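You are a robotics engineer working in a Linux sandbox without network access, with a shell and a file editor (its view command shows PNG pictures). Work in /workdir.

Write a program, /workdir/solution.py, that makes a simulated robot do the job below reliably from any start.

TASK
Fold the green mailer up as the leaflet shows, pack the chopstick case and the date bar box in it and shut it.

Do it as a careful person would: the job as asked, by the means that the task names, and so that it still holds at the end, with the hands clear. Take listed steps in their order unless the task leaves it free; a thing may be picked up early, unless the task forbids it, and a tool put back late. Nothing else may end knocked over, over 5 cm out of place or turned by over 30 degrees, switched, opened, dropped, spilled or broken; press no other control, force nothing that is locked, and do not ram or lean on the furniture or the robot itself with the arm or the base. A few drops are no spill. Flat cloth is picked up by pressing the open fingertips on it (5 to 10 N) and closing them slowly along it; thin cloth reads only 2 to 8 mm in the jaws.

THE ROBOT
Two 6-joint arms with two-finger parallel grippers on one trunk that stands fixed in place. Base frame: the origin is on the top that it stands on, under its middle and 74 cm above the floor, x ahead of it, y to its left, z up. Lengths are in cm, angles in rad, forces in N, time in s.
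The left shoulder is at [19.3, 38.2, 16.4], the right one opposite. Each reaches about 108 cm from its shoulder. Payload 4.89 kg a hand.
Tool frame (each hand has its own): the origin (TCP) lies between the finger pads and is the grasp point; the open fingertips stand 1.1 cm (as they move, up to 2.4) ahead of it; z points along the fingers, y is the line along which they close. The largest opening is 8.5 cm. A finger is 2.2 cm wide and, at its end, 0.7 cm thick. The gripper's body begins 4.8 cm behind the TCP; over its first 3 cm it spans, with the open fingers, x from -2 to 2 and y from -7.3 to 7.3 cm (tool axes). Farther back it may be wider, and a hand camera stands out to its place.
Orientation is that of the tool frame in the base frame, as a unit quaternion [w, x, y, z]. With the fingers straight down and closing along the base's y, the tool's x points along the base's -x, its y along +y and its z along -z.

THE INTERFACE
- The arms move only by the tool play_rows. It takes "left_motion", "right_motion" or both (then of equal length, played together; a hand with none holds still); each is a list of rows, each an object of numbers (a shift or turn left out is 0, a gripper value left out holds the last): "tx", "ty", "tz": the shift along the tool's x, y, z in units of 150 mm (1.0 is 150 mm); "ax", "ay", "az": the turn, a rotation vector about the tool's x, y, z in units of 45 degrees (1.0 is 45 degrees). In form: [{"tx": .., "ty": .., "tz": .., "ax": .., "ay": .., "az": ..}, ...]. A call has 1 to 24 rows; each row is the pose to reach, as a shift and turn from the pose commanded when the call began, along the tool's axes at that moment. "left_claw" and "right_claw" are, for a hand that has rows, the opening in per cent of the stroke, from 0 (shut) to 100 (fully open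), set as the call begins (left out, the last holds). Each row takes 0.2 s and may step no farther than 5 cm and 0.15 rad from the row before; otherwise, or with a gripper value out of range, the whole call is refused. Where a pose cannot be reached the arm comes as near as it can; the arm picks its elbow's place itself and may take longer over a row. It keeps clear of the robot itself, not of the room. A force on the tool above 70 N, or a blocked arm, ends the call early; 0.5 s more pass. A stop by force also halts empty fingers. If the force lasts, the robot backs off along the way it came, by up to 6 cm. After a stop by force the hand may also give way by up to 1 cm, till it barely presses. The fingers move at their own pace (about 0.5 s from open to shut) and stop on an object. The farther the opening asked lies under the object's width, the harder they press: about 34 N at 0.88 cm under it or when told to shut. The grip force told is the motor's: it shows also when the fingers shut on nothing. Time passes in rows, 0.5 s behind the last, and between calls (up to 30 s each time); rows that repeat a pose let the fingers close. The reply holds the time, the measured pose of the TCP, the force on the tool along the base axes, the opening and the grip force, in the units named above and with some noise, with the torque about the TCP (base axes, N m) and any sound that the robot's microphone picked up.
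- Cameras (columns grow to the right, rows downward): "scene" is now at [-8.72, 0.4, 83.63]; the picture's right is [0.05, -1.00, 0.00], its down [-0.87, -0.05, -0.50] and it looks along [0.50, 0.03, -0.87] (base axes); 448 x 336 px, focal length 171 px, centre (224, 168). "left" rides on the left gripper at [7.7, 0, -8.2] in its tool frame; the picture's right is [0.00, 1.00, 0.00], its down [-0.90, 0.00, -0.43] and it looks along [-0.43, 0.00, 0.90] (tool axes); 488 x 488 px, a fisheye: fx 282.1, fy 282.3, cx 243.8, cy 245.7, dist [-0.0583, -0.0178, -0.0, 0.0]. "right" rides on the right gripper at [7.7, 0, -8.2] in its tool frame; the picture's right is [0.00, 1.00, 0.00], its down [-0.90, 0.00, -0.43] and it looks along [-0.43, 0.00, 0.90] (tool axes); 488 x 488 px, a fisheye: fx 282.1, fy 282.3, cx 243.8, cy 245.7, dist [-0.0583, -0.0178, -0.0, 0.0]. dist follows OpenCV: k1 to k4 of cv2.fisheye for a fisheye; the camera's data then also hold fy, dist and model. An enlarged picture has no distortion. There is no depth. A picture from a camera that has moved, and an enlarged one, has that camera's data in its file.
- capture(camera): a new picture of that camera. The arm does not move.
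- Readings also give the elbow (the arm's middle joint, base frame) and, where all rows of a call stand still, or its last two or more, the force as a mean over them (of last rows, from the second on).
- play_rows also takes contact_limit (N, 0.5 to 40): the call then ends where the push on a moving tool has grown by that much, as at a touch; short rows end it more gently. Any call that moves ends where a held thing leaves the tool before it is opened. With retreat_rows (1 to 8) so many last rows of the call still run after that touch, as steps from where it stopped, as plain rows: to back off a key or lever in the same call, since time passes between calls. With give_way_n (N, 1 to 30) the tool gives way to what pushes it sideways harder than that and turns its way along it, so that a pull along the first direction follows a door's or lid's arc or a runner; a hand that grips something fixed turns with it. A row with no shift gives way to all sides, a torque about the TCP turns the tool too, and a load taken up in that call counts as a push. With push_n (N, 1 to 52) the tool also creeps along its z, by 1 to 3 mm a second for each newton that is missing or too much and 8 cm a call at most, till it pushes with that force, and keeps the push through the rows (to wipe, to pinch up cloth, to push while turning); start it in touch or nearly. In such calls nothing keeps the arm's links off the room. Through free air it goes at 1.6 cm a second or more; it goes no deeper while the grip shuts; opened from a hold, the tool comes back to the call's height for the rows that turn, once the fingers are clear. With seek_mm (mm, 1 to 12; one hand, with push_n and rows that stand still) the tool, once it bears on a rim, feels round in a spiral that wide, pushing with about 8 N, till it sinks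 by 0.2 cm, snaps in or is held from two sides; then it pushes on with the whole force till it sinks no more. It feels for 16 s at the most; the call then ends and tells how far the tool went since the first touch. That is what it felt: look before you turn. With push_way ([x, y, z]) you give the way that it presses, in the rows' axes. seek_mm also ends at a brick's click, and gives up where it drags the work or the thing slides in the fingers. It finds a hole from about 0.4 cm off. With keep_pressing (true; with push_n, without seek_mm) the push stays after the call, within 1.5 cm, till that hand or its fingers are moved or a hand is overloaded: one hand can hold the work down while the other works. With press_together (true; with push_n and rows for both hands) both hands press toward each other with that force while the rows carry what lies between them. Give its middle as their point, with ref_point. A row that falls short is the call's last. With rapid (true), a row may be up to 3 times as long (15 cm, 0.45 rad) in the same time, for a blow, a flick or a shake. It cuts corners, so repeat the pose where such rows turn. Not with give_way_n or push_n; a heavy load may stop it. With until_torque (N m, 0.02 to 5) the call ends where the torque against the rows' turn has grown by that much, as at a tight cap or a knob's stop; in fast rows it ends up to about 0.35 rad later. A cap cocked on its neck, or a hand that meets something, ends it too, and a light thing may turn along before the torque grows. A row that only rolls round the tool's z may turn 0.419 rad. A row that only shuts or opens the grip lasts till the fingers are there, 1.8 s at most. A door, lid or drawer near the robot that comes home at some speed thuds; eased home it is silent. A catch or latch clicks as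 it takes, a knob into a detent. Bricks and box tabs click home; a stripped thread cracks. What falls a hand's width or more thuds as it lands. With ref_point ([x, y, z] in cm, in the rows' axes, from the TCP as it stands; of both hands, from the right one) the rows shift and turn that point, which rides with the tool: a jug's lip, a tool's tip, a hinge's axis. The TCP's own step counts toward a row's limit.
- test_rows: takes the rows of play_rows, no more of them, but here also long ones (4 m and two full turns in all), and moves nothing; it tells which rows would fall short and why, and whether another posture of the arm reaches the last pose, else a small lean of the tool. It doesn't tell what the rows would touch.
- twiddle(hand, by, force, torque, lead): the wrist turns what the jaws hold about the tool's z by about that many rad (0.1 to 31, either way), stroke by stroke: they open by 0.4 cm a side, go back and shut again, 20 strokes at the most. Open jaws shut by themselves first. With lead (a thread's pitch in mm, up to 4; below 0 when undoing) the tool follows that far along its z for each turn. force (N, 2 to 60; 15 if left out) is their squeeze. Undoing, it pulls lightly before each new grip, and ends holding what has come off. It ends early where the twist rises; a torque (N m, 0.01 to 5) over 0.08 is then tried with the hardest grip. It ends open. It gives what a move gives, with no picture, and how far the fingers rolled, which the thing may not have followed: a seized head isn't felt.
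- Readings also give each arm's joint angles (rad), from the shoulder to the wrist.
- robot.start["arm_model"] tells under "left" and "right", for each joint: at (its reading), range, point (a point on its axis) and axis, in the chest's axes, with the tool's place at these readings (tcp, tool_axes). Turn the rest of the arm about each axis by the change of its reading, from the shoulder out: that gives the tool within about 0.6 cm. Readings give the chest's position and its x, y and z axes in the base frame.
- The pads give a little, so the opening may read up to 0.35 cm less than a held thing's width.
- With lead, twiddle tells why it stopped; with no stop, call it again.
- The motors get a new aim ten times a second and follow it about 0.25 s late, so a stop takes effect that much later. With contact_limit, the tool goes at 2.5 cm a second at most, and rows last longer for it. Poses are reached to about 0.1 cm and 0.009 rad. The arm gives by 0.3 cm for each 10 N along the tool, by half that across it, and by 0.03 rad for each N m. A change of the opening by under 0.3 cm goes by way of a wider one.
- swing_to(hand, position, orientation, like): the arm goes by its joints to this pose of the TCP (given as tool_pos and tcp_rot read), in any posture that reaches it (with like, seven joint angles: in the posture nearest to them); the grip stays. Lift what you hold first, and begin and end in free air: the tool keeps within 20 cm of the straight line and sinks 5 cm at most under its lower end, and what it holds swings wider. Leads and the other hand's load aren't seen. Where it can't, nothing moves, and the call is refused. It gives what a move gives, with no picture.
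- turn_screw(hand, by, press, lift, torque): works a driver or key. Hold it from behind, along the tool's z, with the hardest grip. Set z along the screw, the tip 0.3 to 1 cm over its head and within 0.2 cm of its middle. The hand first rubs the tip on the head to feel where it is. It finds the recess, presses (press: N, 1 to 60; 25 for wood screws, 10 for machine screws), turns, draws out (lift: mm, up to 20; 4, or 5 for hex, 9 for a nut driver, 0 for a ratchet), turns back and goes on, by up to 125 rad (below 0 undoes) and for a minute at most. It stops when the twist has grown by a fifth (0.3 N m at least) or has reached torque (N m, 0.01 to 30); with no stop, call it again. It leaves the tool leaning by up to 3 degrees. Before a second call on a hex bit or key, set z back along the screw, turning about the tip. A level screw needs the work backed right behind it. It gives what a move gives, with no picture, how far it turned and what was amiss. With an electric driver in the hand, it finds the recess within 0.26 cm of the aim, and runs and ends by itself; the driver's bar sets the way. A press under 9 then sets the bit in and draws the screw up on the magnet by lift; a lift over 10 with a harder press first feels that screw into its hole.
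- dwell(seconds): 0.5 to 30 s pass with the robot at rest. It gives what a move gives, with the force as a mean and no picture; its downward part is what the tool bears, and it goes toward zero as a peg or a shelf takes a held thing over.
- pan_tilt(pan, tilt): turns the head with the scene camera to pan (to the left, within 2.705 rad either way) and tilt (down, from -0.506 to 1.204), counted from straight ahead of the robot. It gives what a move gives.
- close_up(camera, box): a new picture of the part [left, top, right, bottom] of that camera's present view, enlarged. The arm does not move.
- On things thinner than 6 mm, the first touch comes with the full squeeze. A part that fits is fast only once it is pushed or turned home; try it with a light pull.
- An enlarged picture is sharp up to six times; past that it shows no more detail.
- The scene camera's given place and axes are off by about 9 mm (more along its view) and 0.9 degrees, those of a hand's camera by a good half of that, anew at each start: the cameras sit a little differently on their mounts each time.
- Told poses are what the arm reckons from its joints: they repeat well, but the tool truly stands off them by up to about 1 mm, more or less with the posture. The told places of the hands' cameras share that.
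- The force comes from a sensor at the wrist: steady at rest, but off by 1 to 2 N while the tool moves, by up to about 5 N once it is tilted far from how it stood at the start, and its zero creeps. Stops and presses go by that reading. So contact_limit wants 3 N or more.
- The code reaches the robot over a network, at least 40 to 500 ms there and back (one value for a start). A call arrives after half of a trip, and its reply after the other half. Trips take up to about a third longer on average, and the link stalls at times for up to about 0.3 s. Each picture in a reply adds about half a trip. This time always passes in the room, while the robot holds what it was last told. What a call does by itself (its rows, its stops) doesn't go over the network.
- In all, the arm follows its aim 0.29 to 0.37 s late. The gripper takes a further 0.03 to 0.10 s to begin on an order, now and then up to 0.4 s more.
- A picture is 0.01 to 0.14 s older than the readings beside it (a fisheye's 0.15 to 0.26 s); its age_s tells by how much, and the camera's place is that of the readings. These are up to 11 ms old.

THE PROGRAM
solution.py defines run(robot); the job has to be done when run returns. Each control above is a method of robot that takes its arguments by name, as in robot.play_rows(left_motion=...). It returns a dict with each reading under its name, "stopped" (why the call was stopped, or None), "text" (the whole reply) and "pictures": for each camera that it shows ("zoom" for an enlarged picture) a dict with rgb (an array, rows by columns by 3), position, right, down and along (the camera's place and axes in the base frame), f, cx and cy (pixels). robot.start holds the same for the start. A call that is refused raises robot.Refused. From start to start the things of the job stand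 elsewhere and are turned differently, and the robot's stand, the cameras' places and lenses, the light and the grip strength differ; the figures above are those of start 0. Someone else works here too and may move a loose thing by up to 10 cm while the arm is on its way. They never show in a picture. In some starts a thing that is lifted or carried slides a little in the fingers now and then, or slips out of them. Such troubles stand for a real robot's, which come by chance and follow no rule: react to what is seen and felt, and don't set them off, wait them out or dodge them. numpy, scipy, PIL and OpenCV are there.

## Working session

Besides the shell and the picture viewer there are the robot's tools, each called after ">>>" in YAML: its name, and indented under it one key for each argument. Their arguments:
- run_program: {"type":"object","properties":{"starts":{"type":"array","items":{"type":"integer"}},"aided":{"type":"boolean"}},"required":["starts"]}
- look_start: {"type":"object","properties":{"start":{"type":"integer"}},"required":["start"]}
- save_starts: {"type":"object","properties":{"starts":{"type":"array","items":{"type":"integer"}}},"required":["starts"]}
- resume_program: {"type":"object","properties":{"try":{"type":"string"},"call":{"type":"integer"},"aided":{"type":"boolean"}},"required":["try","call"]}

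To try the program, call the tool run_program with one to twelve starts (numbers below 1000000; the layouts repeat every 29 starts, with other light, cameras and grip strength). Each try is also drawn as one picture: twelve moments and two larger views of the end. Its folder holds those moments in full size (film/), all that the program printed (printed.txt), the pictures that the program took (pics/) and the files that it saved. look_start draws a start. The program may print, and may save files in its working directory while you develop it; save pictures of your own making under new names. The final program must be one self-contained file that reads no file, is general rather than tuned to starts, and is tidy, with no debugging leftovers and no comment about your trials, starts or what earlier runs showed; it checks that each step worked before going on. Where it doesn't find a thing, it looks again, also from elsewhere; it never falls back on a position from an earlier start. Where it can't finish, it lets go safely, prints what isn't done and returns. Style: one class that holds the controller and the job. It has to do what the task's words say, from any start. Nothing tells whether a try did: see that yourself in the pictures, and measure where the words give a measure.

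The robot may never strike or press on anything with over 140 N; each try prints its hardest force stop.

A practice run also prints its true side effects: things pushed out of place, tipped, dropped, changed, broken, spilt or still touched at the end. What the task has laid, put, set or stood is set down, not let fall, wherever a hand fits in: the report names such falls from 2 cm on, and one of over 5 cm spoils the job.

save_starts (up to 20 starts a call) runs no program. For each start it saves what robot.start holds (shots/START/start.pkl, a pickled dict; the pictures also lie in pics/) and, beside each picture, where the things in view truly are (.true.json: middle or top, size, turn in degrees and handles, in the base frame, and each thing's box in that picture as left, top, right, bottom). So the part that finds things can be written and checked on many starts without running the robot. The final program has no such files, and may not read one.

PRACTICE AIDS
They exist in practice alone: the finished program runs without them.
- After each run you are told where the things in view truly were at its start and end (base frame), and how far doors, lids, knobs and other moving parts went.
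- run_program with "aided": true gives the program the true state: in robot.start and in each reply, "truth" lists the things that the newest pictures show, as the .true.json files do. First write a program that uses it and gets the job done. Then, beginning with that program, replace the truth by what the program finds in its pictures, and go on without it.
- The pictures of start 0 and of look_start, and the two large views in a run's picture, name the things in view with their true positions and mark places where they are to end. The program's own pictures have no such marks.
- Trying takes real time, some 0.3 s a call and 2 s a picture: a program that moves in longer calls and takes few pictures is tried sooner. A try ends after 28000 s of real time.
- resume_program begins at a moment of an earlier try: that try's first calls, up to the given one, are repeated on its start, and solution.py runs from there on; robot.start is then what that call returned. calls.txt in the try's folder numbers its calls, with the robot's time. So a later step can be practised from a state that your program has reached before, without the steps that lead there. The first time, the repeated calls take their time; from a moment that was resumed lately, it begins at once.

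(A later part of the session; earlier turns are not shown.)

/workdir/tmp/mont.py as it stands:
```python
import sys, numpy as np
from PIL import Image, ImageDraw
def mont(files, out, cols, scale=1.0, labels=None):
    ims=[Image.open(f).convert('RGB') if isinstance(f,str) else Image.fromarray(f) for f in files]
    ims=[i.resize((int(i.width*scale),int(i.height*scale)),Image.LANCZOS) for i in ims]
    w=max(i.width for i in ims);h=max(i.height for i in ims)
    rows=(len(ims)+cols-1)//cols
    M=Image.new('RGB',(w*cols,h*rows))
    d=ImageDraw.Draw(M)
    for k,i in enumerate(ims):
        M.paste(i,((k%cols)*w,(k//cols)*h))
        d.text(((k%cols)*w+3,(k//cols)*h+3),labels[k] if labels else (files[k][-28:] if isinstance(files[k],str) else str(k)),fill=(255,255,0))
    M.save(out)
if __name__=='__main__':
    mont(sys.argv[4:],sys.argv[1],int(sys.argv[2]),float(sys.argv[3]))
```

```bash
cd /workdir && sed -n 520,950p solution.py
```

```text
        """Put a thing where it best covers its colour; how much of it the pictures show there, added up."""
        marks = {name: 0.8 * rim + 0.2 * rim.mean(0) for name, rim in thing.rims.items()}
        body = np.hstack(plates(thing, {**thing.state, **dict.fromkeys(PLACE, 0)}, marks))[1]
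        body = body[::max(len(body) // 130, 1)]
        places = np.stack(np.meshgrid(xs, ys, [0.0]), -1).reshape(-1, 1, 3)
        evidence, best = [np.subtract(*shades(view, thing.colour)) for view in views], -np.inf
        for yaw in yaws:
            points = places + body @ spin(UP, yaw).T
            scores = sum(pick(image, project(view, points, self.mounts)).mean(1).clip(0) for image, view in zip(evidence, views))
            if scores.max() > best:
                best = scores.max()
                thing.state.update(zip(PLACE, (*places[scores.argmax(), 0, :2], yaw)))
        return best

    def fit(self, thing, views, doubt, reaches=(12, 6, 3), which_picture=min):
        """Fit a thing's outline to pictures; doubt gives each free figure's spread.

        Gives the share of the visible outline that agrees, in the worst picture or in the best.
        """
        state = {**thing.state, **self.mounts}
        prior, spread = np.array([state[key] for key in doubt]), np.array(list(doubt.values()), float)
        guess = np.zeros(len(doubt))

        def figures(z):
            return {**state, **dict(zip(doubt, prior + z * spread))}

        def misses(z):
            now = figures(z)
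            points = np.hstack(plates(thing, now)).reshape(-1, 3)
            off = np.concatenate([((project(view, points[which], now) - spots) * normals).sum(1)
                                  for view, which, spots, normals in seen])
            return np.r_[np.sign(off) * np.sqrt(np.log1p((4 * off / reach) ** 2)), z]
        for reach in reaches:
            now, seen, counts = figures(guess), [], []
            for view in views:
                which, spots, normals = outline_marks(view, plates(thing, now), now)
                found, spots, denied = find_edges(view, thing.colour, spots, normals, reach)
                seen.append((view, which[found], spots[found], normals[found]))
                counts.append((found.sum(), denied.sum()))
            guess = least_squares(misses, guess, max_nfev=8).x
        now = figures(guess)
        for known in (thing.state, self.mounts):
            known.update({key: now[key] for key in known})
        return which_picture([found / (found + denied) for found, denied in counts if found + denied > 14], default=0.0)

    def measure(self, views, crease, angles):
        """Keep the angle believed of a crease unless another one explains the pictures clearly better."""
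        def cover(angle):
            faces, area = plates(self.mailer, {**self.folds, crease: angle}), 0.0
            for view in views:
                mask = silhouette(view, [project(view, face, self.mounts) for face in faces])
                pixel = np.linalg.norm(self.at((0, 0, 4)) - view["position"]) / view["f"]
                area += (mask * np.subtract(*shades(view, "green"))).sum() * pixel ** 2
            return area
        believed = self.folds[crease]
        self.folds[crease] = max([believed, *angles], key=lambda angle: cover(angle) - 0.06 * abs(angle - believed))

    def glance(self):
        """Make sure that the mailer lies where it is believed to."""
        believed = dict(self.folds)
        agreed = self.fit(self.mailer, [self.zoom(self.mailer, 12)], {"x": 1.0, "y": 1.0, "yaw": 3.0}, (8, 4))
        moved = np.hypot(self.folds["x"] - believed["x"], self.folds["y"] - believed["y"])
        self.folds.update(believed)
        self.must(agreed > 0.6 and moved < 1.5, "the mailer has moved")

    def look(self, *creases, hands=HANDS):
        """Find the mailer again, and the angles of these creases. Gives how far it lay from where it was believed."""
        before, believed = points_of(self.mailer), dict(self.folds)
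        views = [self.zoom(self.mailer, 12), *map(self.snap, hands)]
        doubt = {"x": 1.0, "y": 1.0, "yaw": 3.0, **{name: 4.0 for name in self.mailer.panels if self.folds[name] > 5}}
        results = []
        for lost in (False, True):
            if lost:
                self.folds.update(believed)
                self.search(self.mailer, views, believed["x"] + sweep(-13, 13, 1), believed["y"] + sweep(-13, 13, 1),
                            believed["yaw"] + sweep(-48, 48, 4))
            self.fit(self.mailer, views, doubt, (12, 6))
            for crease in creases:
                self.measure(views, crease, range(0, 131, 10))
            agreed = self.fit(self.mailer, views, {**doubt, **dict.fromkeys(creases, 8.0)}, (8, 4, 3))
            results.append((agreed, dict(self.folds)))
            if agreed > 0.8:
                break
        agreed, folds = max(results, key=lambda result: result[0])
        self.folds.update(believed)
        self.folds.update({key: folds[key] for key in (*PLACE, *creases)})
        self.must(agreed > 0.45, "the mailer is not as it should be")
        base = len(self.mailer.rims["base"])
        return np.linalg.norm(points_of(self.mailer) - before, axis=1)[:base].max()

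    def survey(self):
        """Find the flat blank, and by it how the three cameras sit on their mounts."""
        self.spread((42, 30, 26), DOWN, V)
        self.take_reply(self.robot.pan_tilt(pan=0.0, tilt=1.15))
        doubt = {"x": 3, "y": 3, "yaw": 4, **{key: 0.8 if key[0] == "scene" else 0.4 for key in self.mounts}}
        for _ in range(3):
            views, yaws = [], range(-90, 270, 6)
            for point, camera in (((29, 13, 22), U), ((32, 13, 22), -U), ((30, 12, 22), V)):
                self.spread(point, DOWN, camera)
                views += map(self.snap, HANDS)
            self.head = self.snap("scene")
            for _ in range(3):  # where the arms hide a part of it, the blank may seem to be turned another way
                self.mounts = dict.fromkeys(self.mounts, 0.0)
                self.search(self.mailer, [self.head, *views], sweep(2, 44, 2), sweep(-40, 40, 2), yaws)
                yaws = [yaw for yaw in yaws if abs(wrap(yaw - self.folds["yaw"])) > 10]
                enlarged = self.zoom(self.mailer, 4)
                self.fit(self.mailer, [enlarged], {"x": 3, "y": 3, "yaw": 6})
                agreed = self.fit(self.mailer, [*views, enlarged], doubt, (28, 14, 8, 4, 3))
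                if agreed > 0.75:
                    return self.choose_benches()
        raise Trouble("the flat mailer was not found")

    def choose_benches(self):
        """Places ahead of the mast where both arms reach all round the mailer, its lid toward the robot."""
        stages = "walls", "back", "flap up", "flap down", "wings", "lid", "last"
        self.far_edge = points_of(self.mailer)[:, 0].max()  # the table is free up to here
        if sin(self.folds["yaw"]) > 0:
            xs = np.clip(self.far_edge - np.array([9, 0.5, 4.5, 4.5, 4.5, 8.5, 8.5]),
                         [30, 38.5, 32, 32, 32, 30.5, 30.5], [34, 42.5, 36, 36, 36, 36, 36])
            ys = np.zeros(len(stages))
        else:  # the lid points away, and the leaflet stands beyond it, so the hands have less room ahead
            self.folds["flip"] = np.sign(self.folds["y"])
            xs, ys = (29.3, 36.8, 23.5, 17.5, 31, 15.5, 28.5), np.array([0, 0, 7, 7, 0, 0, 0]) * self.folds["flip"]
        self.bench = {stage: (x, y, 90.0) for stage, x, y in zip(stages, xs, ys)}

    def find(self, item):
        """Look for an item from over each arm's foot, and then from elsewhere."""
        for point, fingers in LOOKOUTS:
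            self.spread(point, fingers, -U)
            views = [self.snap(camera) for camera in ("scene", *HANDS)]
            item.state["z"] = 0.0
            self.search(item, views, sweep(-8, 52, 1.2), sweep(-74, 74, 1.2), range(0, 180, 12))
            agreed = self.fit(item, views, {"x": 2, "y": 2, "yaw": 10}, which_picture=max)
            if agreed > 0.7:
                return
        raise Trouble(item.name + " was not found")

    # ---- taking and laying the items

    def lie(self, item):
        """The hand on an item's side, the item's middle, and its ways lengthwise and across, both away from the arm's foot."""
        hand, centre = HANDS[int(item.state["y"] < 0)], np.array([item.state["x"], item.state["y"], 0.0])
        outward = unit(centre - self.foot(hand))
        along, across = spin(UP, item.state["yaw"]).T[:2]
        return hand, centre, along * np.sign(along @ (outward + 0.5 * U)), across * np.sign(across @ outward)

    def room(self, item, centre, along):
        """How far an item that lay there would be from the other things."""
        others = np.vstack([points_of(thing) for thing in (self.mailer, self.bar, self.case) if thing is not item]) - centre
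        return np.maximum(abs(others @ along) - item.length / 2, abs(others @ np.cross(UP, along)) - item.width / 2).min()

    def grasp(self, item, way, lean, shift):
        """The TCP's pose that takes an item by its sides, the wrist leaning toward one end."""
        _, centre, along, _ = self.lie(item)
        along = along * np.sign(along @ way)
        back = along * sin(lean) + UP * cos(lean)
        point = centre + along * shift * (item.length / 2 - 3.2) + UP * (0.3 + 1.1 * sin(lean))
        return point + back * tip(item.width)[2], axes(-back, -along)

    @staticmethod
    def approach(pose):
        """Stops that lead down to a pose from the open room ahead of the mast and the arms' feet."""
        return [shifted(pose, UP * 5 + U * max(28 - pose[0][0], 0)), shifted(pose, UP * 3.4), pose]

    def plan(self, item):
        """The gentlest way to take an item that the arm can reach, as (way, lean, shift), or None."""
        hand, centre, along, _ = self.lie(item)
        self.grip(hand, item.width + 2.4)
        for lean, shift in ((PACK_LEAN, 0), (25, 1), (12, 1), (40, 1), (50, 1)):
            for way in (along, -along):
                pose = self.grasp(item, way, lean, shift)
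                nearer = shifted(pose, 0.8 * unit(self.foot(hand) - centre))
                if way[0] * sin(lean) > -0.22 and self.within_reach(hand, self.over(hand, self.approach(pose), 14) + [nearer]):
                    return way, lean, shift
        return None

    def shove(self, item, gap):
        """Push an item along, or rake it outward, where it lies too near the arm's foot to be taken.

        The fingers come down by this gap farther from it than they need to. False if they land on it.
        """
        hand, centre, along, across = self.lie(item)
        R = axes(DOWN - 0.84 * across - 0.36 * along * np.sign(along[0]), -across)
        options = [(across * 10, across * (item.width / 2 + 2.5) - along * end * (item.length / 2 - 2.2)) for end in (0, 1, -1)]
        options += [(along * d, along * np.sign(d) * (item.length / 2 + 1.9) + 0.4 * across) for d in (14, 11, 8, -8, -11, -14)]

        def merit(option):
            end = centre + option[0]
            easy = end[0] + np.linalg.norm(end - self.foot(hand)) - 5 * max(abs(end[1]) - 50, 0)
            return easy + 10 * min(self.room(item, end, along), 0.5)
        self.grip(hand, 0)
        for shift, behind in sorted(options, key=merit, reverse=True):
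            way = unit(shift)
            start = centre - behind - gap * way + UP * 1.3 - R @ SHUT_TIP, R
            lead, push = self.over(hand, self.approach(start)[:2], 14), line(start, shifted(start, shift + (1 + gap) * way), 1.2)
            if shift[0] > -4 and self.within_reach(hand, lead + [start] + push):
                self.go(hand, lead)
                down = self.play({hand: [start]}, contact_limit=6)
                if down:
                    self.play({hand: push}, contact_limit=15)
                self.go(hand, self.approach(shifted(self.aim[hand], -0.8 * way))[::-1])
                return down
        raise Trouble(item.name + " is out of reach")

    def take(self, item, style):
        """Take an item after a last look from close by. False if it no longer lies where it was found."""
        hand = self.lie(item)[0]
        stops = self.approach(self.grasp(item, *style))
        self.go(hand, self.over(hand, stops[:2], 14), item.width + 2.4)
        view = self.snap(hand)
        agreed = self.fit(item, [view], {"x": 1, "y": 1, "yaw": 6}, (30, 14, 6))
        pose = self.grasp(item, *style)
        taken = agreed > 0.6 and np.linalg.norm(pose[0] - stops[2][0]) < 2
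        taken = taken and self.play({hand: [shifted(pose, UP * 3.2)]}) and self.play({hand: [pose]}, contact_limit=10)
        if taken:
            self.grip(hand, item.width - 0.8)
            self.note_load(hand, item.name, item.width)
        self.go(hand, [shifted(self.aim[hand], UP * 0.8)] + stops[1::-1])
        return taken

    def set_down(self, hand, pose):
        """Lower what is held till it stands, at a pose or before it. Gives how far over that pose the hand ends."""
        if not self.play({hand: [shifted(pose, UP * h) for h in (2, 1.2, 0.6, 0.1)]}, contact_limit=6):
            self.go(hand, [shifted(self.aim[hand], UP * 0.15)])
        return self.aim[hand][0][2] - pose[0][2]

    def move_aside(self, item, style):
        """Lay an item lengthwise ahead of its arm's foot, clear of the mailer and easy to take."""
        hand = self.lie(item)[0]
        if not self.take(item, style):
            return
        spots = [np.array([x, y * np.sign(item.state["y"]), 0.0]) for x, y in ((29, 35), (29, 40), (29, 46), (23, 26))]
        spot = max(spots, key=lambda spot: min(self.room(item, spot, U), 3.5))
        item.state.update(x=spot[0], y=spot[1], yaw=0.0)
        pose = self.grasp(item, U, *style[1:])
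        self.go(hand, self.over(hand, [shifted(pose, UP * 2.5)], pose[0][2] + 3.4))
        self.set_down(hand, pose)
        self.go(hand, [self.aim[hand]] * 2 + [shifted(pose, UP * 5)], item.width + 2)

    def ready(self, item, clear_bench=False):
        """Find an item, and move it first if it can't be taken as packing needs. Gives the way to take it."""
        gap = 0.0
        for _ in range(7):
            self.find(item)
            x, y, _ = points_of(item).T
            in_the_way = clear_bench and np.any((abs(y) < 22) | (abs(y) < 30) & (x > 18))
            style = self.plan(item)
            if style is None:
                gap = 0.0 if self.shove(item, gap) else 2.5 - gap
            elif style[1:] != (PACK_LEAN, 0) or in_the_way:
                self.move_aside(item, style)
            else:
                return style
        raise Trouble(item.name + " could not be taken")

    def clear_bench(self):
        for item in (self.bar, self.case):
            self.ready(item, True)

    def lies_inside(self, item):
        """Look down into the mailer for an item."""
        hand, side = self.hand(item.side), item.side
        self.reach(hand, self.tool((6 * side, -2.5, 10), leaning(PACK_LEAN * side, 0, -side * U)), 12, STROKE)
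        view, (x, y, _) = self.snap(hand), self.at((0, 0, 0))
        item.state["z"] = CARD
        shown = self.search(item, [view], x + sweep(-7, 7, 0.7), y + sweep(-7, 7, 0.7), range(0, 180, 6))
        self.fit(item, [view], {"x": 1, "y": 1, "yaw": 5}, (10, 5, 3))
        u, v, _ = abs(self.local(points_of(item))).max(0)
        return shown > 0.4 and u < HALF_U and v < HALF_V + 0.7

    def pack(self, item, places, bank):
        """Lay an item lengthwise in the mailer, at the first free one of some places along v, unless it is in already."""
        if item.side and self.lies_inside(item):
            return
        self.settle(self.bench["walls"])
        self.must(any(self.take(item, self.ready(item)) for _ in range(4)), item.name + " could not be taken")
        hand = self.lie(item)[0]
        side = item.side = 1 if hand == self.hand(1) else -1
        R = spin(U, -bank) @ leaning(PACK_LEAN * side, 0, -side * U)

        def at(u, v, z):
            return self.tool((u * side, v, z), R, tip(item.width))
        beside = at(20, -4, 4)
        self.reach(hand, shifted(beside, U * max(34 - beside[0][0], 0)), 4.5)
        self.glance()
        self.go(hand, [at(20, -4, 10.5), at(4, -4, 10.5), at(0, -1.8, 10), at(0, -1.6, 6), at(0, places[0], 4)])
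        for v in places:
            if self.set_down(hand, at(0, v, CARD + 0.25 + 1.1 * sin(PACK_LEAN) + item.width / 2 * sin(bank))) < 0.7:
                break
        self.go(hand, [self.aim[hand]] * 3 + [at(0, v, 3.4), at(0, -1.6, 6), at(0, -2.5, 10)], item.width + 0.5)
        self.must(self.lies_inside(item), item.name + " is not in the mailer")

    def pack_bar(self):
        """Pack the bar box and slide it up to the back wall, which leaves room for the case."""
        self.pack(self.bar, [-0.5], 0)
        side, outline = self.bar.side, self.local(points_of(self.bar))
        hand, start, end = self.hand(side), outline[:, 1].min() - 0.6, HALF_V + 0.3 - self.bar.width

        def at(v, z):
            """The shut fingers in front of v, the wrist staying between the front wall and the lid."""
            return self.tool((outline[:, 0].mean(), v - 1.1, z), leaning(PACK_LEAN * side, -2.8 * (v + 1), -V))
        if -4.2 < start < end - 1.2:
            self.reach(hand, at(start, 10), 10, 0)
            self.go(hand, [at(start, 6), at(start, 3.2)])
            if self.set_down(hand, at(start, 1.1)) < 1.0:
                self.go(hand, [at(v, 1.4) for v in sweep(start + 0.4, end, 0.8)] + [at(end, 1.4), at(end - 1, 1.6)])
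            self.go(hand, [shifted(self.aim[hand], UP * 2.5), at(-2.5, 10)])

    # ---- bringing the mailer to the bench

    def hold_down(self, hand, u, v, camera, width, force=26.0, lean=0.0):
        """Pin the mailer to the table with the open fingertips; the wrist may lean toward the camera's side."""
        def at(z):
            return self.tool((u, v, CARD + z + 1.1 * sin(lean)), axes(DOWN * cos(lean) - camera * sin(lean), camera), tip(width))
        self.reach(hand, at(0.6), 14, width, loose=not self.held)
        idle = self.push(hand)[2]
        self.go(hand, self.route(hand, [at(-0.04 * force)], 0.28))
        self.must(self.push(hand)[2] - idle > 0.6 * force, "nothing is under the holding fingers")

    def pry(self, hand, crease, out, length, force, height=14.0):
        """Lift a flat panel by the friction of the shut fingers on its edge."""
        R = axes(DOWN, out)
        roll = self.follow(hand, line(self.aim[hand], self.tool(crease + out * (length + 2), R)))[-1][6]
        twist = np.degrees(np.clip(roll, 0.05 - ROLL_RANGE, ROLL_RANGE - 0.05) - roll)
        R, half = R @ spin(UP, twist * self.folds["flip"]), 1.1 * cos(twist) + 0.7 * abs(sin(twist))

        def at(r, z):
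            return self.tool(crease + out * (r + half) + UP * z, R)
        self.reach(hand, at(length + 0.8, 0.5), height, 0)
        idle, r = self.push(hand) @ out, length - 0.1
        self.go(hand, [at(length + d, z) for d, z in ((0.75, 0.25), (0.6, 0.05), (0.4, -0.05), (0.15, -0.05), (-0.1, -0.05))])
        for _ in range(6):
            missing = force - (self.push(hand) @ out - idle)
            if abs(missing) < 0.15 * force:
                break
            r -= GIVE * missing
            self.go(hand, [at(r, -0.05)])
        self.must(abs(missing) < 0.3 * force, "the panel's edge was not felt")
        off = r + GIVE * (force - missing) - length
        self.folds.update(zip("xy", self.at(out * off)))
        r -= off
        self.go(hand, [at(r * cos(a), r * sin(a) - 0.03) for a in (2, 5, 9, 14, 20, 27, 35, 43, 51, 60)])
        self.go(hand, [at((length + 0.6) * cos(60), (length + 0.6) * sin(60)), at(length + 0.7, length * sin(60))])

    def slide(self, place, hold):
        """Slide the mailer to a place, a wide turn within the free table; hold gives the poses of the hands on it."""
        start = np.array([self.folds[key] for key in PLACE])
        way = np.array(place) - start
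        way[2] = wrap(way[2])
        places, paths = [], []
        for share in sweep(0, 1, 1 / max(np.hypot(*way[:2]) / 1.2, abs(way[2]) / 2.3, 1)):
            self.folds.update(zip(PLACE, start + way * share))
            if abs(way[2]) > 40:
                self.folds["x"] -= max(points_of(self.mailer)[:, 0].max() - self.far_edge, 0)
            places.append({key: self.folds[key] for key in PLACE})
            paths.append(hold())
        try:
            self.go_both({hand: [poses[hand] for poses in paths] for hand in paths[0]})
        finally:  # the mailer has come as far as the hands have
            misses = [sum(np.linalg.norm(a - b) for hand in poses for a, b in zip(poses[hand], self.aim[hand])) for poses in paths]
            self.folds.update(places[np.argmin(misses)])

    def haul(self, places, middle, out, half, lean=0.0):
        """Squeeze the mailer between both hands' shut fingers, by edges this far out from a middle, and slide it."""
        ways = {HANDS[int((self.frame @ way)[1] < 0)]: way for way in (out, -out)}

        def fingers(gap, height=0.0):
            return {hand: self.tool(middle + way * (half + 1.1 + gap) + UP * height, leaning(0.6 * lean * way[0], -lean, way))
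                    for hand, way in ways.items()}

        def both(*stops):
            self.go_both({hand: [fingers(*stop)[hand] for stop in stops] for hand in HANDS})

        def squeeze():
            return np.mean([self.push(hand) @ way for hand, way in ways.items()])
        for hand, pose in fingers(1.8, 0.6).items():
            self.reach(hand, pose, 14, 0, loose=True)
        both((1.6, 0.25), (1.2, 0.05), (0.8, 0), (0.5, 0))
        idle = squeeze()
        for gap in np.arange(0.1, -0.75, -0.1):
            both((gap, 0), (gap, 0))
            if squeeze() - idle > 3.5:
                break
        self.must(squeeze() - idle > 2, "the mailer was not felt between the fingers")
        for place in places:
            self.slide(place, partial(fingers, gap))
        both((0.8, 0), (1.3, 1), (1.3 + lean / 8, 10))
        self.park(-1, 1)
        self.look()

    def turn_round(self):
        """If the flat blank's front wall lies toward the mast, swing it round: first by the flap, then by a side wall."""
        flip = self.folds["flip"]
        if sin(self.folds["yaw"]) < -0.75:
            places = (self.folds["x"] - 1, -5 * flip, self.folds["yaw"]), (16.3, -8 * flip, 90 - 123 * flip)
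            self.haul(places, 26.9 * V + 0.08 * UP, U, 8.7)
        if sin(self.folds["yaw"]) < 0.3:
            self.haul([(21.5, -4 * flip, 90 - 30 * flip)], 19.6 * U + 0.08 * UP, V, 6.0)

    def handle(self, slope=0.0):
        """The pinch on the upright front wall, with the base sloping up from the back crease."""
        point = -4, HALF_V * (1 - 2 * cos(slope)), 4 + 2 * HALF_V * sin(slope)
        return {self.hand(-1): self.tool(point, axes(DOWN, -U))}

    def tilt(self, slopes):
        hand = self.hand(-1)
        self.go(hand, [self.handle(slope)[hand] for slope in slopes])

    def fetch(self, place):
        """Pinch the front wall, lifting it first if it is down, and draw the mailer to a place by it."""
        holder, hand = self.hand(1), self.hand(-1)

        def pad(angle, gap=0.0):
            point = -4, -HALF_V - WALL * cos(angle) - 0.15 * sin(angle) - gap + 2.5, min(WALL * sin(angle) - 1.1, 4.0)
            return self.tool(point, axes(DOWN, -U), tip(5))
        if self.folds["front"] < 70:
            lean = self.folds["flip"] * (0.4 * wrap(self.folds["yaw"] - 90) - 0.6 * self.folds["y"]) + 3  # keeps the wrists apart
            self.hold_down(holder, 3.5, 2.2 if self.folds["back"] < 20 else 0, U, 6, lean=np.clip(lean, 0, 22))
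            self.must(self.look(hands=[hand]) < 0.8, "the mailer has moved")
            if self.folds["front"] < 10:
                self.pry(hand, np.array([2.5, -HALF_V, 0]), -V, WALL, 12)
            start = max(self.folds["front"] - 15, 20)
            self.folds["front"] = max(self.folds["front"], 45)
            self.reach(hand, pad(start, 0.6), 9, 5)
            self.go(hand, [pad(angle) for angle in sweep(start, 70, 8)])
        else:
            self.reach(hand, self.handle()[hand], 14, 5, loose=True)
        self.tilt([0])
        self.pinch(hand, "the front wall")
        if self.folds["front"] < 70:
            self.go(holder, [shifted(self.aim[holder], UP * 4), shifted(self.aim[holder], UP * 12 + self.frame @ U * 4)])
```

```bash
cd /workdir && sed -n 950,1352p solution.py
```

```text
            self.go(holder, [shifted(self.aim[holder], UP * 4), shifted(self.aim[holder], UP * 12 + self.frame @ U * 4)])
        self.reach(holder, self.station(holder, (42, max(self.folds["y"] * self.folds["flip"], 0) + 22, 19), DOWN, V))
        self.slide(place, lambda: self.handle(1.5))
        self.tilt([0])

    def settle(self, place):
        """Bring the mailer to a place if it lies off it."""
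        if np.hypot(self.folds["x"] - place[0], self.folds["y"] - place[1]) < 2 and abs(wrap(self.folds["yaw"] - place[2])) < 7:
            return
        if self.folds["lid"] > 20:
            self.haul([place], 2.5 * UP, U, HALF_U + 0.1, 35)
        else:
            self.fetch(place)
            self.let_go(self.hand(-1), 4)
            self.park(-1, 1)
            self.look("back", "front")

    # ---- front and back walls

    def break_back(self):
        """Break the back crease by tipping the base up on the pinned back wall."""
        hand = self.hand(1)
        self.hold_down(hand, 5.5, 10.4, V, 6)
        self.tilt(np.linspace(0, 76, 17))
        self.folds["back"] = 30
        self.wait(3)
        self.tilt(np.linspace(76, 30, 8))
        self.go(hand, [shifted(self.aim[hand], UP * 13)])

    def fold_back(self):
        """Get a finger behind a wing, and fold lid and base up toward each other."""
        hand, R = self.hand(1), leaning(0, 25, U)
        front = R[:, 1] * np.sign(-R[1, 1])

        def behind(angle, gap=0.0):
            point = np.array([12.6, HALF_V + 16 * cos(angle) + 0.15 * sin(angle), 0.15 + 16 * sin(angle)])
            return self.tool(point - front * (0.75 + gap), R)
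        self.slide(self.bench["back"], lambda: self.handle(30))
        self.reach(hand, behind(16, 3.2), 20, 0)
        self.tilt(np.linspace(30, 0, 8))
        self.go(hand, [behind(16, gap) for gap in (2, 1, 0)])
        lid = np.linspace(16, 90, 18)
        base = [self.handle(slope)[self.hand(-1)] for slope in np.interp(lid, [16, 30, 45, 65, 90], [0, 10, 25, 38, 45])]
        self.go_both({hand: [behind(angle) for angle in lid], self.hand(-1): base})
        self.folds["back"] = 63
        self.wait(6)
        self.tilt(np.linspace(45, 1.5, 8))
        self.go(hand, [behind(angle) for angle in np.linspace(90, 52, 6)])
        out = shifted(self.aim[hand], self.frame @ U * 3)
        self.go(hand, [out, (out[0] + self.frame @ (U * 3 - V), self.tool((0, 0, 0), leaning(0, 8, U))[1])])
        self.park(1)
        self.slide(self.bench["walls"], lambda: self.handle(1.5))
        self.tilt([0])

    def against(self, crease, out, length, angle, camera=1):
        """The shut fingers, upright, against a panel that stands at this angle."""
        if angle <= 90:
            r, z = length * cos(angle), length * sin(angle) - 1
        else:
            r, z = (length - 1) * cos(angle), 0.15 + (length - 1) * sin(angle) - 0.3 * cos(angle)
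        return self.tool(crease + out * (r + 0.15 * sin(angle) + 1.1) + UP * z, axes(DOWN, out * camera))

    def fold_front(self):
        """Fold the front wall well past upright, so that it stays up."""
        hand = self.hand(-1)

        def front(angle):
            return self.against(np.array([-6, -HALF_V, 0]), -V, WALL, angle, -1)
        self.hold_down(self.hand(1), 5, 3, -V, 6)
        self.let_go(hand, 5, 7)
        self.reach(hand, front(22), 11, 0)
        self.go(hand, [front(angle) for angle in sweep(22, 144, 10)])
        self.folds["front"] = 82
        self.wait(8)
        self.go(hand, [front(angle) for angle in sweep(144, 60, 15)])
        self.park(-1)

    def fold_walls(self):
        self.turn_round()
        self.fetch(self.bench["walls"])
        if self.folds["back"] < 20:
            self.break_back()
        elif self.folds["back"] < 52:
            self.tilt(np.linspace(0, 30, 8))
        if self.folds["back"] < 52:
            self.fold_back()
        self.fold_front()

    # ---- ears and side walls

    def tuck_ear(self, side, end):
        """Sweep an ear (end: -1 front, +1 back) round its crease till it lies against its wall."""
        hand, turns = self.hand(side), [0, 30, 60, 90, 120, 145, 170]
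        if end < 0:  # the wall's angle, where the finger meets the ear (out and up), and how the wrist leans (u and v)
            keys = [[84, 84, 84, 82, 76, 68, 64], [4.6] * 7, [2.6, 2.4, 1.9, 1.4, 1.4, 1.4, 1.4],
                    [0, 8, 15, 22, 25, 18, 10], [20, 20, 16, 5, -8, -18, -15]]
        else:
            keys = [[84, 84, 84, 80, 72, 62, 56], [5.2, 5, 4.8, 4.6, 4.6, 4.6, 4.6], [1.4] * 7,
                    [27, 28, 28, 25, 25, 18, 10], [-20, -18, -14, -8, -10, -18, -15]]

        def finger(turn, gap=0.0):
            wall, radius, height, lean_u, lean_v = (np.interp(turn, turns, key) for key in keys)
            up, inward = np.array([0, end * cos(wall), sin(wall)]), np.array([0, -end * sin(wall), cos(wall)])
            back = side * U * sin(turn) - inward * cos(turn)
            point = np.array([10 * side, HALF_V * end, 0.15]) + radius * (side * U * cos(turn) + inward * sin(turn))
            point += up * max(height - point[2], 0.3) / up[2]
            R = leaning(side * lean_u, end * lean_v, side * U)
            return self.tool(point + back * (0.15 + 1.1 * abs(back @ R[:, 0]) + 0.75 * abs(back @ R[:, 1]) + gap), R)
        if end > 0:
            self.reach(hand, self.tool((18.5 * side, 10.8, 2), leaning(10 * side, -20, side * U)), 12, 0)
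            self.go(hand, [shifted(finger(0, 3.4), UP * 0.6), finger(0, 1)])
        else:
            self.reach(hand, finger(0, 2.6), 12, 0)
        self.go(hand, [finger(0, 1)] + [finger(turn) for turn in np.linspace(0, 160, 14)])
        self.folds["front ear" if end < 0 else "back ear", side] = 90
        self.wait(3)
        R = leaning(side * 12, 0, side * U)
        self.go(hand, [finger(145)] + [self.tool((u * side, v * end, z), R) for u, v, z in ((5.4, 1.8, 2), (4.4, 0.5, 2), (5.5, 0, 9))])

    def steady(self, side):
        """Pin the mailer with this side's hand: by that side's wall if it is built, else by the floor."""
        self.settle(self.bench["walls"])
        if self.folds["inner", side] > 60 and self.folds["outer", side] > 75:
            self.pinch_side(side)
            self.go(self.hand(side), [self.side_pinch(side, -depth) for depth in (0.25, 0.5, 0.7)])
        else:
            self.hold_down(self.hand(side), 6.5 * side, 0, side * U, 7, 22)

    def tuck_ears(self, side):
        self.steady(-side)
        for end, name in ((1, "back ear"), (-1, "front ear")):
            if self.folds[name, side] < 70:
                self.tuck_ear(side, end)
        self.park(side)

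    def raise_side(self, side):
        """Break the creases of a side's inner and outer wall, so that both stand up a little."""
        hand, out = self.hand(side), side * U
        self.steady(-side)
        if self.folds["inner", side] < 60:
            if self.folds["inner", side] < 10:
                self.pry(hand, 17.72 * out, out, 6.6, 9, 12)
            else:
                self.reach(hand, self.against(17.72 * out - V, out, 7.2, 10), 12, 0)
            self.go(hand, [self.against(17.72 * out - V, out, 6.6, angle) for angle in np.linspace(18, 180, 18)])
            self.folds.update({("top", side): 11, ("inner", side): 84})
            self.wait(3)
            self.go(hand, [self.against(17.72 * out - V, out, 6.6, angle) for angle in np.linspace(180, 70, 6)])
        if self.folds["outer", side] < 10:
            self.pry(hand, HALF_U * out, out, 7.5, 7, 0 if self.aim[hand][0][2] < 12 else 12)
        else:
            self.reach(hand, self.against(HALF_U * out - V, out, 8.5, 12), 14, 0)
        self.go(hand, [self.against(HALF_U * out - V, out, 7.4, angle) for angle in np.linspace(20, 89, 8)])
        self.folds["outer", side] = 46
        self.wait(2)
        self.go(hand, [self.tool(out * 19 + UP * 6.5, axes(DOWN, out))])
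        if self.folds["outer", -side] < 75:
            self.nudge_front(side)
        self.park(side)

    def nudge_front(self, side):
        """Set the front wall upright again."""
        def at(v):
            return self.tool((6 * side, v - 1.25, 4.6), axes(DOWN, -V))
        self.reach(self.hand(side), at(-10.2), 12, 0)
        self.go(self.hand(side), [at(v) for v in (-9, -8, -7.2, -6.6, -6.2, -6.2, -6.2, -6.2, -6.2, -7, -8)])
        self.folds["front"] = 83

    def hold_back_wall(self, side):
        """Pinch a back ear, raise the back wall by it and pin the mailer down with it."""
        def ear(wall, back=0.0):
            up, inward = np.array([0, cos(wall), sin(wall)]), np.array([0, -sin(wall), cos(wall)])
            R = leaning(0, 76 - wall, -V)
            return self.tool(np.array([10 * side, HALF_V, 0.15]) + 4.0 * inward + 0.15 * up - back * R[:, 2], R)
        self.settle(self.bench["walls"])
        hand, rest = self.hand(side), self.folds["back"]
        self.reach(hand, ear(rest, 7), 14, 3, loose=True)
        self.go(hand, [ear(rest, 3.5), ear(rest)])
        self.pinch(hand, "the back ear")
        self.go(hand, [ear(wall) for wall in sweep(rest, 86, 4.2)] + [ear(86, -d) for d in (0.3, 0.6, 0.9)])
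        self.folds["back"] = 87

    def straddle(self, side, u, z, lean, width, forward=16):
        """The open jaws across a side wall, by the outer finger's tip."""
        R = spin(U, forward) @ leaning(side * lean, 0, -V)
        return self.tool((side * u, 2.7, z), R, tip(width) + V * side * np.sign(R[0, 1]) * width / 2)

    def press_tabs(self, side):
        """Shut the jaws on a side wall, lean them forward and bear on its top. Whether both tabs have clicked home."""
        hand, straddle = self.hand(side), partial(self.straddle, side)
        for width in (3.9, 2.9, 1.9, 1.0):
            self.go(hand, [straddle(10.55, 3.6, 0, width)], max(width - 1, 0))
        self.folds["top", side] = 30
        leans = [straddle(10.9, z, 0, 1.8, lean) for z, lean in ((3.6, 16), (3.6, 16), (3.5, 25), (3.3, 34), (3.1, 42))]
        self.go(hand, leans, 1.8)
        self.go(hand, [straddle(10.5, 3.1, 0, 1, 42)] * 3, 0.9)
        z = 3.0
        for width in (0.9,) * 6 + (1.4, 0, 1.4, 0.9):
            z -= np.clip(GIVE * (53 - self.push(hand)[2]), -0.3, 0.45)
            self.play({hand: [straddle(10.5, z, 0, 1, 42)] * 3}, width)
            if self.heard.count("click") > 1:
                return True
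        self.go(hand, [straddle(10.5, z, 0, 1, 42) for z in (2.0, 2.6)])
        self.go(hand, leans[::-1], 1.8)
        self.go(hand, [straddle(10.75, 3.6, 0, width) for width in (2.8, 3.9, 4.9)], 4.9)
        return False

    def roll_side(self, side):
        """Raise a side wall, roll its inner wall over the ears and press its two tabs home."""
        hand, straddle = self.hand(side), partial(self.straddle, side)
        if self.folds["back"] < 80 or self.folds["outer", -side] < 75:
            self.hold_back_wall(-side)
        else:
            self.steady(-side)
        start = (17.2, 3.4, 10) if self.folds["top", side] < 20 else (15.4, 3.4, 3)
        self.reach(hand, straddle(*start, STROKE), 16, STROKE)
        rising = [straddle(HALF_U + 5.7 * cos(a) + 0.15 * sin(a), 0.15 + 5.7 * sin(a), 14, STROKE) for a in (35, 45, 55, 65, 75, 83)]
        self.go(hand, rising + [straddle(10.85, 6.1, 30, STROKE)])
        for width in (7.3, 6.1, 4.9):
            self.go(hand, [straddle(10.85, 6.1, 30, width)], width)
        self.go(hand, [straddle(10.75, z, lean, 4.9) for z, lean in ((6.0, 24), (5.8, 18), (5.4, 12), (4.8, 7), (4.2, 3), (3.6, 0))])
        locked = any(self.press_tabs(side) for _ in range(3))
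        self.let_go(hand, 2.5 if locked else STROKE)
        self.let_go(self.hand(-side))
        self.must(locked, "a side wall's tabs have not clicked home")
        self.folds.update({("outer", side): 90, ("top", side): 85, ("inner", side): 95, "front": 85})

    # ---- the lid

    @staticmethod
    def on_lid(shut, u, along, out=0.0):
        """A point by the lid, along it from its crease and out from its inner face, and those two ways."""
        way, inward = np.array([0, -sin(shut), cos(shut)]), np.array([0, -cos(shut), -sin(shut)])
        return np.array([u, HALF_V + 0.15, WALL + 0.15]) + along * way + out * inward, way, inward

    def side_pinch(self, side, back=0.0):
        R = leaning(0, -24, -V)
        return self.tool(np.array([10 * side, -1.5, 4.2]) - back * R[:, 2], R)

    def pinch_side(self, side):
        hand = self.hand(side)
        self.reach(hand, self.side_pinch(side, 5.2), 14, 3.5, loose=True)
        self.go(hand, [self.side_pinch(side)])
        self.pinch(hand, "a side wall", 3 * CARD)

    def fold_flap(self):
        """Crease the tuck flap while the other hand holds a side wall."""
        holder, hand, rest = self.hand(1), self.hand(-1), self.folds["back"] + self.folds["lid"] - 90

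        def pinch(flap, radius=1.7):
            way = self.on_lid(flap + rest, 0, 0)[1]
            return self.tool(self.on_lid(rest, -4, LID)[0] + radius * way, axes(-way, -U))
        self.settle(self.bench["walls"])
        self.pinch_side(1)
        self.slide(self.bench["flap up"], lambda: {holder: self.side_pinch(1)})
        start = self.folds["flap"]
        self.reach(hand, pinch(start, 7.5), 29, 5)
        self.go(hand, [pinch(start)])
        self.pinch(hand, "the flap")
        self.go(hand, [pinch(flap) for flap in sweep(start, 50, 6)])
        self.slide(self.bench["flap down"], lambda: {holder: self.side_pinch(1), hand: pinch(50)})
        self.go(hand, [pinch(flap) for flap in sweep(50, 100, 6)])
        self.folds["flap"] = FLAP_REST
        self.wait(2)
        self.go(hand, [pinch(flap) for flap in np.linspace(100, 55, 8)])
        self.let_go(hand, 3)
        self.park(-1)
        self.slide(self.bench["wings"], lambda: {holder: self.side_pinch(1)})
        self.let_go(holder, 3.5)

    def fold_wings(self):
        """Crease the lid by its wings, fold them in, and lower them between the side walls."""
        def pinch(side, turn, shut, back=0.0):
            root, way, inward = self.on_lid(shut, 9.2 * side, 7.8)
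            wing = side * U * cos(turn) + inward * sin(turn)
            R = axes(-way * cos(32) - wing * sin(32), -wing)
            return self.tool(root + 2.8 * wing - back * R[:, 2], R)

        def both(stops, width=None):
            self.go_both({self.hand(side): self.route(self.hand(side), [pinch(side, *stop) for stop in stops]) for side in (1, -1)}, width)
        self.folds["flap"] = FLAP_REST  # on the upright lid it is seen face on, so its angle reads only roughly
        rest = self.folds["back"] + self.folds["lid"] - 90
        if rest < 20:
            self.settle(self.bench["wings"])
        turns = {side: self.folds["wing", side] for side in (1, -1)}
        for side, turn in turns.items():
            self.reach(self.hand(side), pinch(side, turn, rest, 5.5), 20, 4, loose=side > 0)
        self.go_both({self.hand(side): [pinch(side, turn, rest)] for side, turn in turns.items()})
        self.go_both({hand: [self.aim[hand]] * 3 for hand in HANDS}, 0)
        for hand in HANDS:
            self.note_load(hand, "a wing", CARD)
        if rest < 30:
            both([(0, shut) for shut in sweep(rest, 40, 6)])
            self.slide(self.bench["lid"], lambda: {self.hand(side): pinch(side, 0, 40) for side in (1, -1)})
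            both([(0, shut) for shut in sweep(40, 72, 6)])
            self.folds["lid"] = 42
            self.wait(3)
            both([(0, shut) for shut in sweep(72, 30, 7)] + [(turn, np.interp(turn, [0, 40], [30, 18])) for turn in sweep(0, 96, 6)])
        else:
            self.go_both({self.hand(side): [pinch(side, turn, shut) for shut in sweep(rest, 18, 5)] for side, turn in turns.items()})
            both([(turn, 18) for turn in sweep(max(turns.values()), 96, 6)])
        self.folds.update({("wing", 1): 87, ("wing", -1): 87})
        both([(96, shut) for shut in sweep(18, 36, 5)] + [(94, 40), (94, 43)])
        self.wait(2)
        both([(94, 43)] * 3, 1.8)
        both([(94, 43, back) for back in (2, 4, 6)])
        self.go_both({self.hand(side): [shifted(self.aim[self.hand(side)], self.frame @ U * 7 * side)] for side in (1, -1)})

    def tuck_flap(self):
        """Lead the flap in behind the front wall, press the lid shut and square the walls; the other hand backs the mailer."""
        backer, hand, width = self.hand(1), self.hand(-1), 5.0
        self.settle(self.bench["last"])
        rest = self.folds["lid"]

        def astride(lid, flap, gap=0.0):
            """One fingertip on the lid and the other on the flap, with the crease between them."""
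            crease, way, _ = self.on_lid(lid, 0, LID + 0.15 * sin(flap / 2) / cos(flap / 2), -0.15)
            behind = np.interp(flap, [53, 90, 113], [2, 3, 5])
            ahead = np.sqrt(width ** 2 - (behind * sin(flap)) ** 2) - behind * cos(flap)
            a, b = crease - behind * way, crease + ahead * self.on_lid(lid + flap, 0, 0)[1]
            return self.tool((a + b) / 2, axes(np.cross(U, b - a), -U), tip(width) + UP * gap)

        def backing(u, gap, z):
            return self.tool((u, HALF_V + 1.4 + gap, z), leaning(35, 0, V))
        self.reach(backer, backing(2, 1.8, 5), 24, 0, loose=True)
        self.go(backer, [backing(2, 0, 5)])
        self.reach(hand, astride(rest - 10, 50, 2), 23, width)
        if rest < 75:
            low = max(48, rest + 3)
            self.go(hand, [astride(lid, 52) for lid in sweep(rest - 10, low, 4)] + [astride(low, flap) for flap in sweep(52, 113, 7)])
            self.go(hand, [astride(lid, 113) for lid in sweep(low, 71, 3.3)])
            self.go(hand, [astride(np.interp(flap, [50, 113], [78, 71]), flap) for flap in np.linspace(113, -10, 16)])
        else:
            self.go(hand, [astride(rest - 10, -10, 1), astride(rest, -10)])
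        self.folds.update({"lid": 90, "flap": 89, "back": 91})
        idle = self.push(hand)[2]
        for lids in ((82, 86, 89), (91,), (93,), (95,)):
            self.go(hand, [astride(lid, -10) for lid in lids])
            if self.push(hand)[2] - idle > 5:
                break
        self.wait(4)
        self.go(hand, [astride(lid, -10) for lid in (88, 80, 70)])
        front = partial(self.against, -3 * U - HALF_V * V, -V, WALL, camera=-1)
        self.reach(hand, front(65), 12, 0)
        self.go_both({hand: [front(angle) for angle in (72, 79, 85, 89, 91, 91, 91)],
                      backer: [backing(2, gap, 5) for gap in (0, 0, 0, -0.1, -0.2, -0.3, -0.3)]})
        self.go_both({hand: [front(85), front(65)], backer: [backing(2, 0.5, 5), backing(2, 2.5, 6), backing(7, 2.5, 14)]})
        self.park(-1)

    # ---- the job

    def steps(self):
        """Each step's name, its action, and the least angle that some creases must show after it."""
        yield "clear the bench", self.clear_bench, {}
        yield "fold up the front and the back wall", self.fold_walls, {"back": 52, "front": 70}
        for side in (1, -1):
            yield "fold in two ears", partial(self.tuck_ears, side), {("back ear", side): 70, ("front ear", side): 70}
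        for side in (-1, 1):
            yield "crease a side wall", partial(self.raise_side, side), {("outer", side): 30, ("inner", side): 60}
            yield "roll a side wall over its ears", partial(self.roll_side, side), {("outer", side): 80}
        yield "pack " + self.bar.name, self.pack_bar, {}
        yield "pack " + self.case.name, partial(self.pack, self.case, [-1.4, -2.0], 5), {}
        yield "fold the flap", self.fold_flap, {"lid": -20, "flap": 16}
        yield "fold in the wings", self.fold_wings, {"lid": 28, ("wing", 1): 72, ("wing", -1): 72}
        yield "shut the lid", self.tuck_flap, {"lid": 82, "flap": 70}

    def do(self, action, wanted):
        """Do a step till the pictures show it done; after a mishap, start it again from what they show."""
        creases, self.heard = list(dict.fromkeys(["back", "front", *wanted])), ""

        def folded():
            return all(self.folds[crease] > least for crease, least in wanted.items())
        for _ in range(4):
            try:
                action()
                self.park(1, -1)
                left_at = dict(self.folds)
                self.look(*creases)
                for crease in creases:  # card only springs back
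                    self.folds[crease] = min(self.folds[crease], left_at[crease] + 4)
                if folded():
                    return
            except (Trouble, self.robot.Refused) as trouble:
                print("Starting a step again:", trouble)
                self.clear()
                self.look(*creases)
                self.park(1, -1)
        self.must(wanted and folded(), "a step failed again and again")

    def work(self):
        todo = list(self.steps())
        try:
            self.survey()
            while todo:
                self.do(*todo[0][1:])
                del todo[0]
        except (Trouble, self.robot.Refused) as trouble:
            print("Stopped because %s. Not done: %s." % (trouble, "; ".join(name for name, _, _ in todo)))
            self.clear()


def run(robot):
    Job(robot).work()
```

```bash
cd /workdir && sed -n 96,130p runs/055_start1032/calls.txt | tr '\n' ';'; echo; echo; sed -n 296,358p runs/055_start1051/calls.txt | tr '\n' ';'; echo; ls runs/055_start1032/film runs/055_start1051/film; python3 - <<'E'
import sys
sys.path.insert(0,'tmp')
from mont import mont
a='runs/055_start1032/pics/'; b='runs/055_start1051/pics/'
mont([a+'100_zoom.png',a+'101_right.png',a+'115_zoom.png',a+'117_right.png',b+'300_zoom.png',b+'307_zoom.png',b+'325_zoom.png',b+'326_left.png'],'tmp/m.png',4,0.75)
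E
```

```text
96 141.2 s close_up;97 141.4 s capture;98 141.7 s capture;99 143.9 s play_rows;100 145.3 s play_rows;101 147.1 s play_rows;102 147.3 s close_up;103 149.9 s play_rows;104 150.9 s play_rows;105 152.9 s play_rows;106 153.1 s close_up;107 153.4 s capture;108 157.5 s play_rows;109 159.3 s play_rows;110 160.3 s play_rows;111 161.4 s play_rows;112 164.2 s play_rows;113 165.5 s play_rows;114 169.9 s play_rows;115 172.3 s play_rows;116 173.4 s play_rows;117 175.2 s play_rows;118 176.4 s play_rows;119 177.8 s play_rows;120 180.3 s play_rows;121 181.3 s play_rows;122 184.8 s play_rows;123 185.8 s play_rows;124 190.4 s play_rows;125 191.5 s play_rows;126 193.5 s play_rows;127 197.8 s play_rows;128 201.4 s dwell;129 203.9 s play_rows;130 205.1 s play_rows;

296 589.5 s play_rows;297 590.6 s play_rows;298 592.4 s play_rows;299 594.1 s play_rows;300 595.9 s play_rows;301 598.4 s play_rows;302 600.1 s play_rows;303 601.6 s play_rows;304 603.1 s play_rows;305 604.6 s play_rows;306 605.7 s play_rows;307 608.2 s play_rows;308 609.3 s play_rows;309 611.8 s play_rows;310 615.5 s play_rows;311 618.9 s play_rows;312 619.2 s close_up;313 619.5 s capture;314 619.9 s capture;315 624.7 s play_rows;316 625.0 s capture;317 625.4 s capture;318 625.8 s capture;319 628.9 s play_rows;320 629.1 s test_rows;321 631.3 s play_rows;322 631.5 s capture;323 632.8 s play_rows;324 635.0 s play_rows;325 636.7 s play_rows;326 638.3 s play_rows;327 641.8 s play_rows;328 642.1 s close_up;329 645.0 s play_rows;330 647.0 s play_rows;331 649.5 s play_rows;332 651.5 s play_rows;333 651.7 s capture;334 656.9 s play_rows;335 660.9 s play_rows;336 662.2 s play_rows;337 664.2 s play_rows;338 667.2 s play_rows;339 668.7 s play_rows;340 672.2 s play_rows;341 675.8 s play_rows;342 676.1 s close_up;343 676.5 s capture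;344 676.9 s capture;345 681.8 s play_rows;346 682.1 s capture;347 682.5 s capture;348 682.9 s capture;349 686.2 s play_rows;350 686.6 s test_rows;351 688.7 s play_rows;352 689.0 s capture;353 690.6 s play_rows;354 693.0 s play_rows;355 693.2 s capture;356 693.6 s capture;357 694.0 s capture;358 697.2 s play_rows;
runs/055_start1032/film:
00_0s.png
01_29s.png
02_57s.png
03_99s.png
04_150s.png
05_214s.png
06_310s.png
07_430s.png
08_564s.png
09_666s.png
10_761s.png
11_868s.png

runs/055_start1051/film:
00_0s.png
01_32s.png
02_77s.png
03_103s.png
04_145s.png
05_241s.png
06_341s.png
07_532s.png
08_625s.png
09_682s.png
10_794s.png
11_904s.png
```

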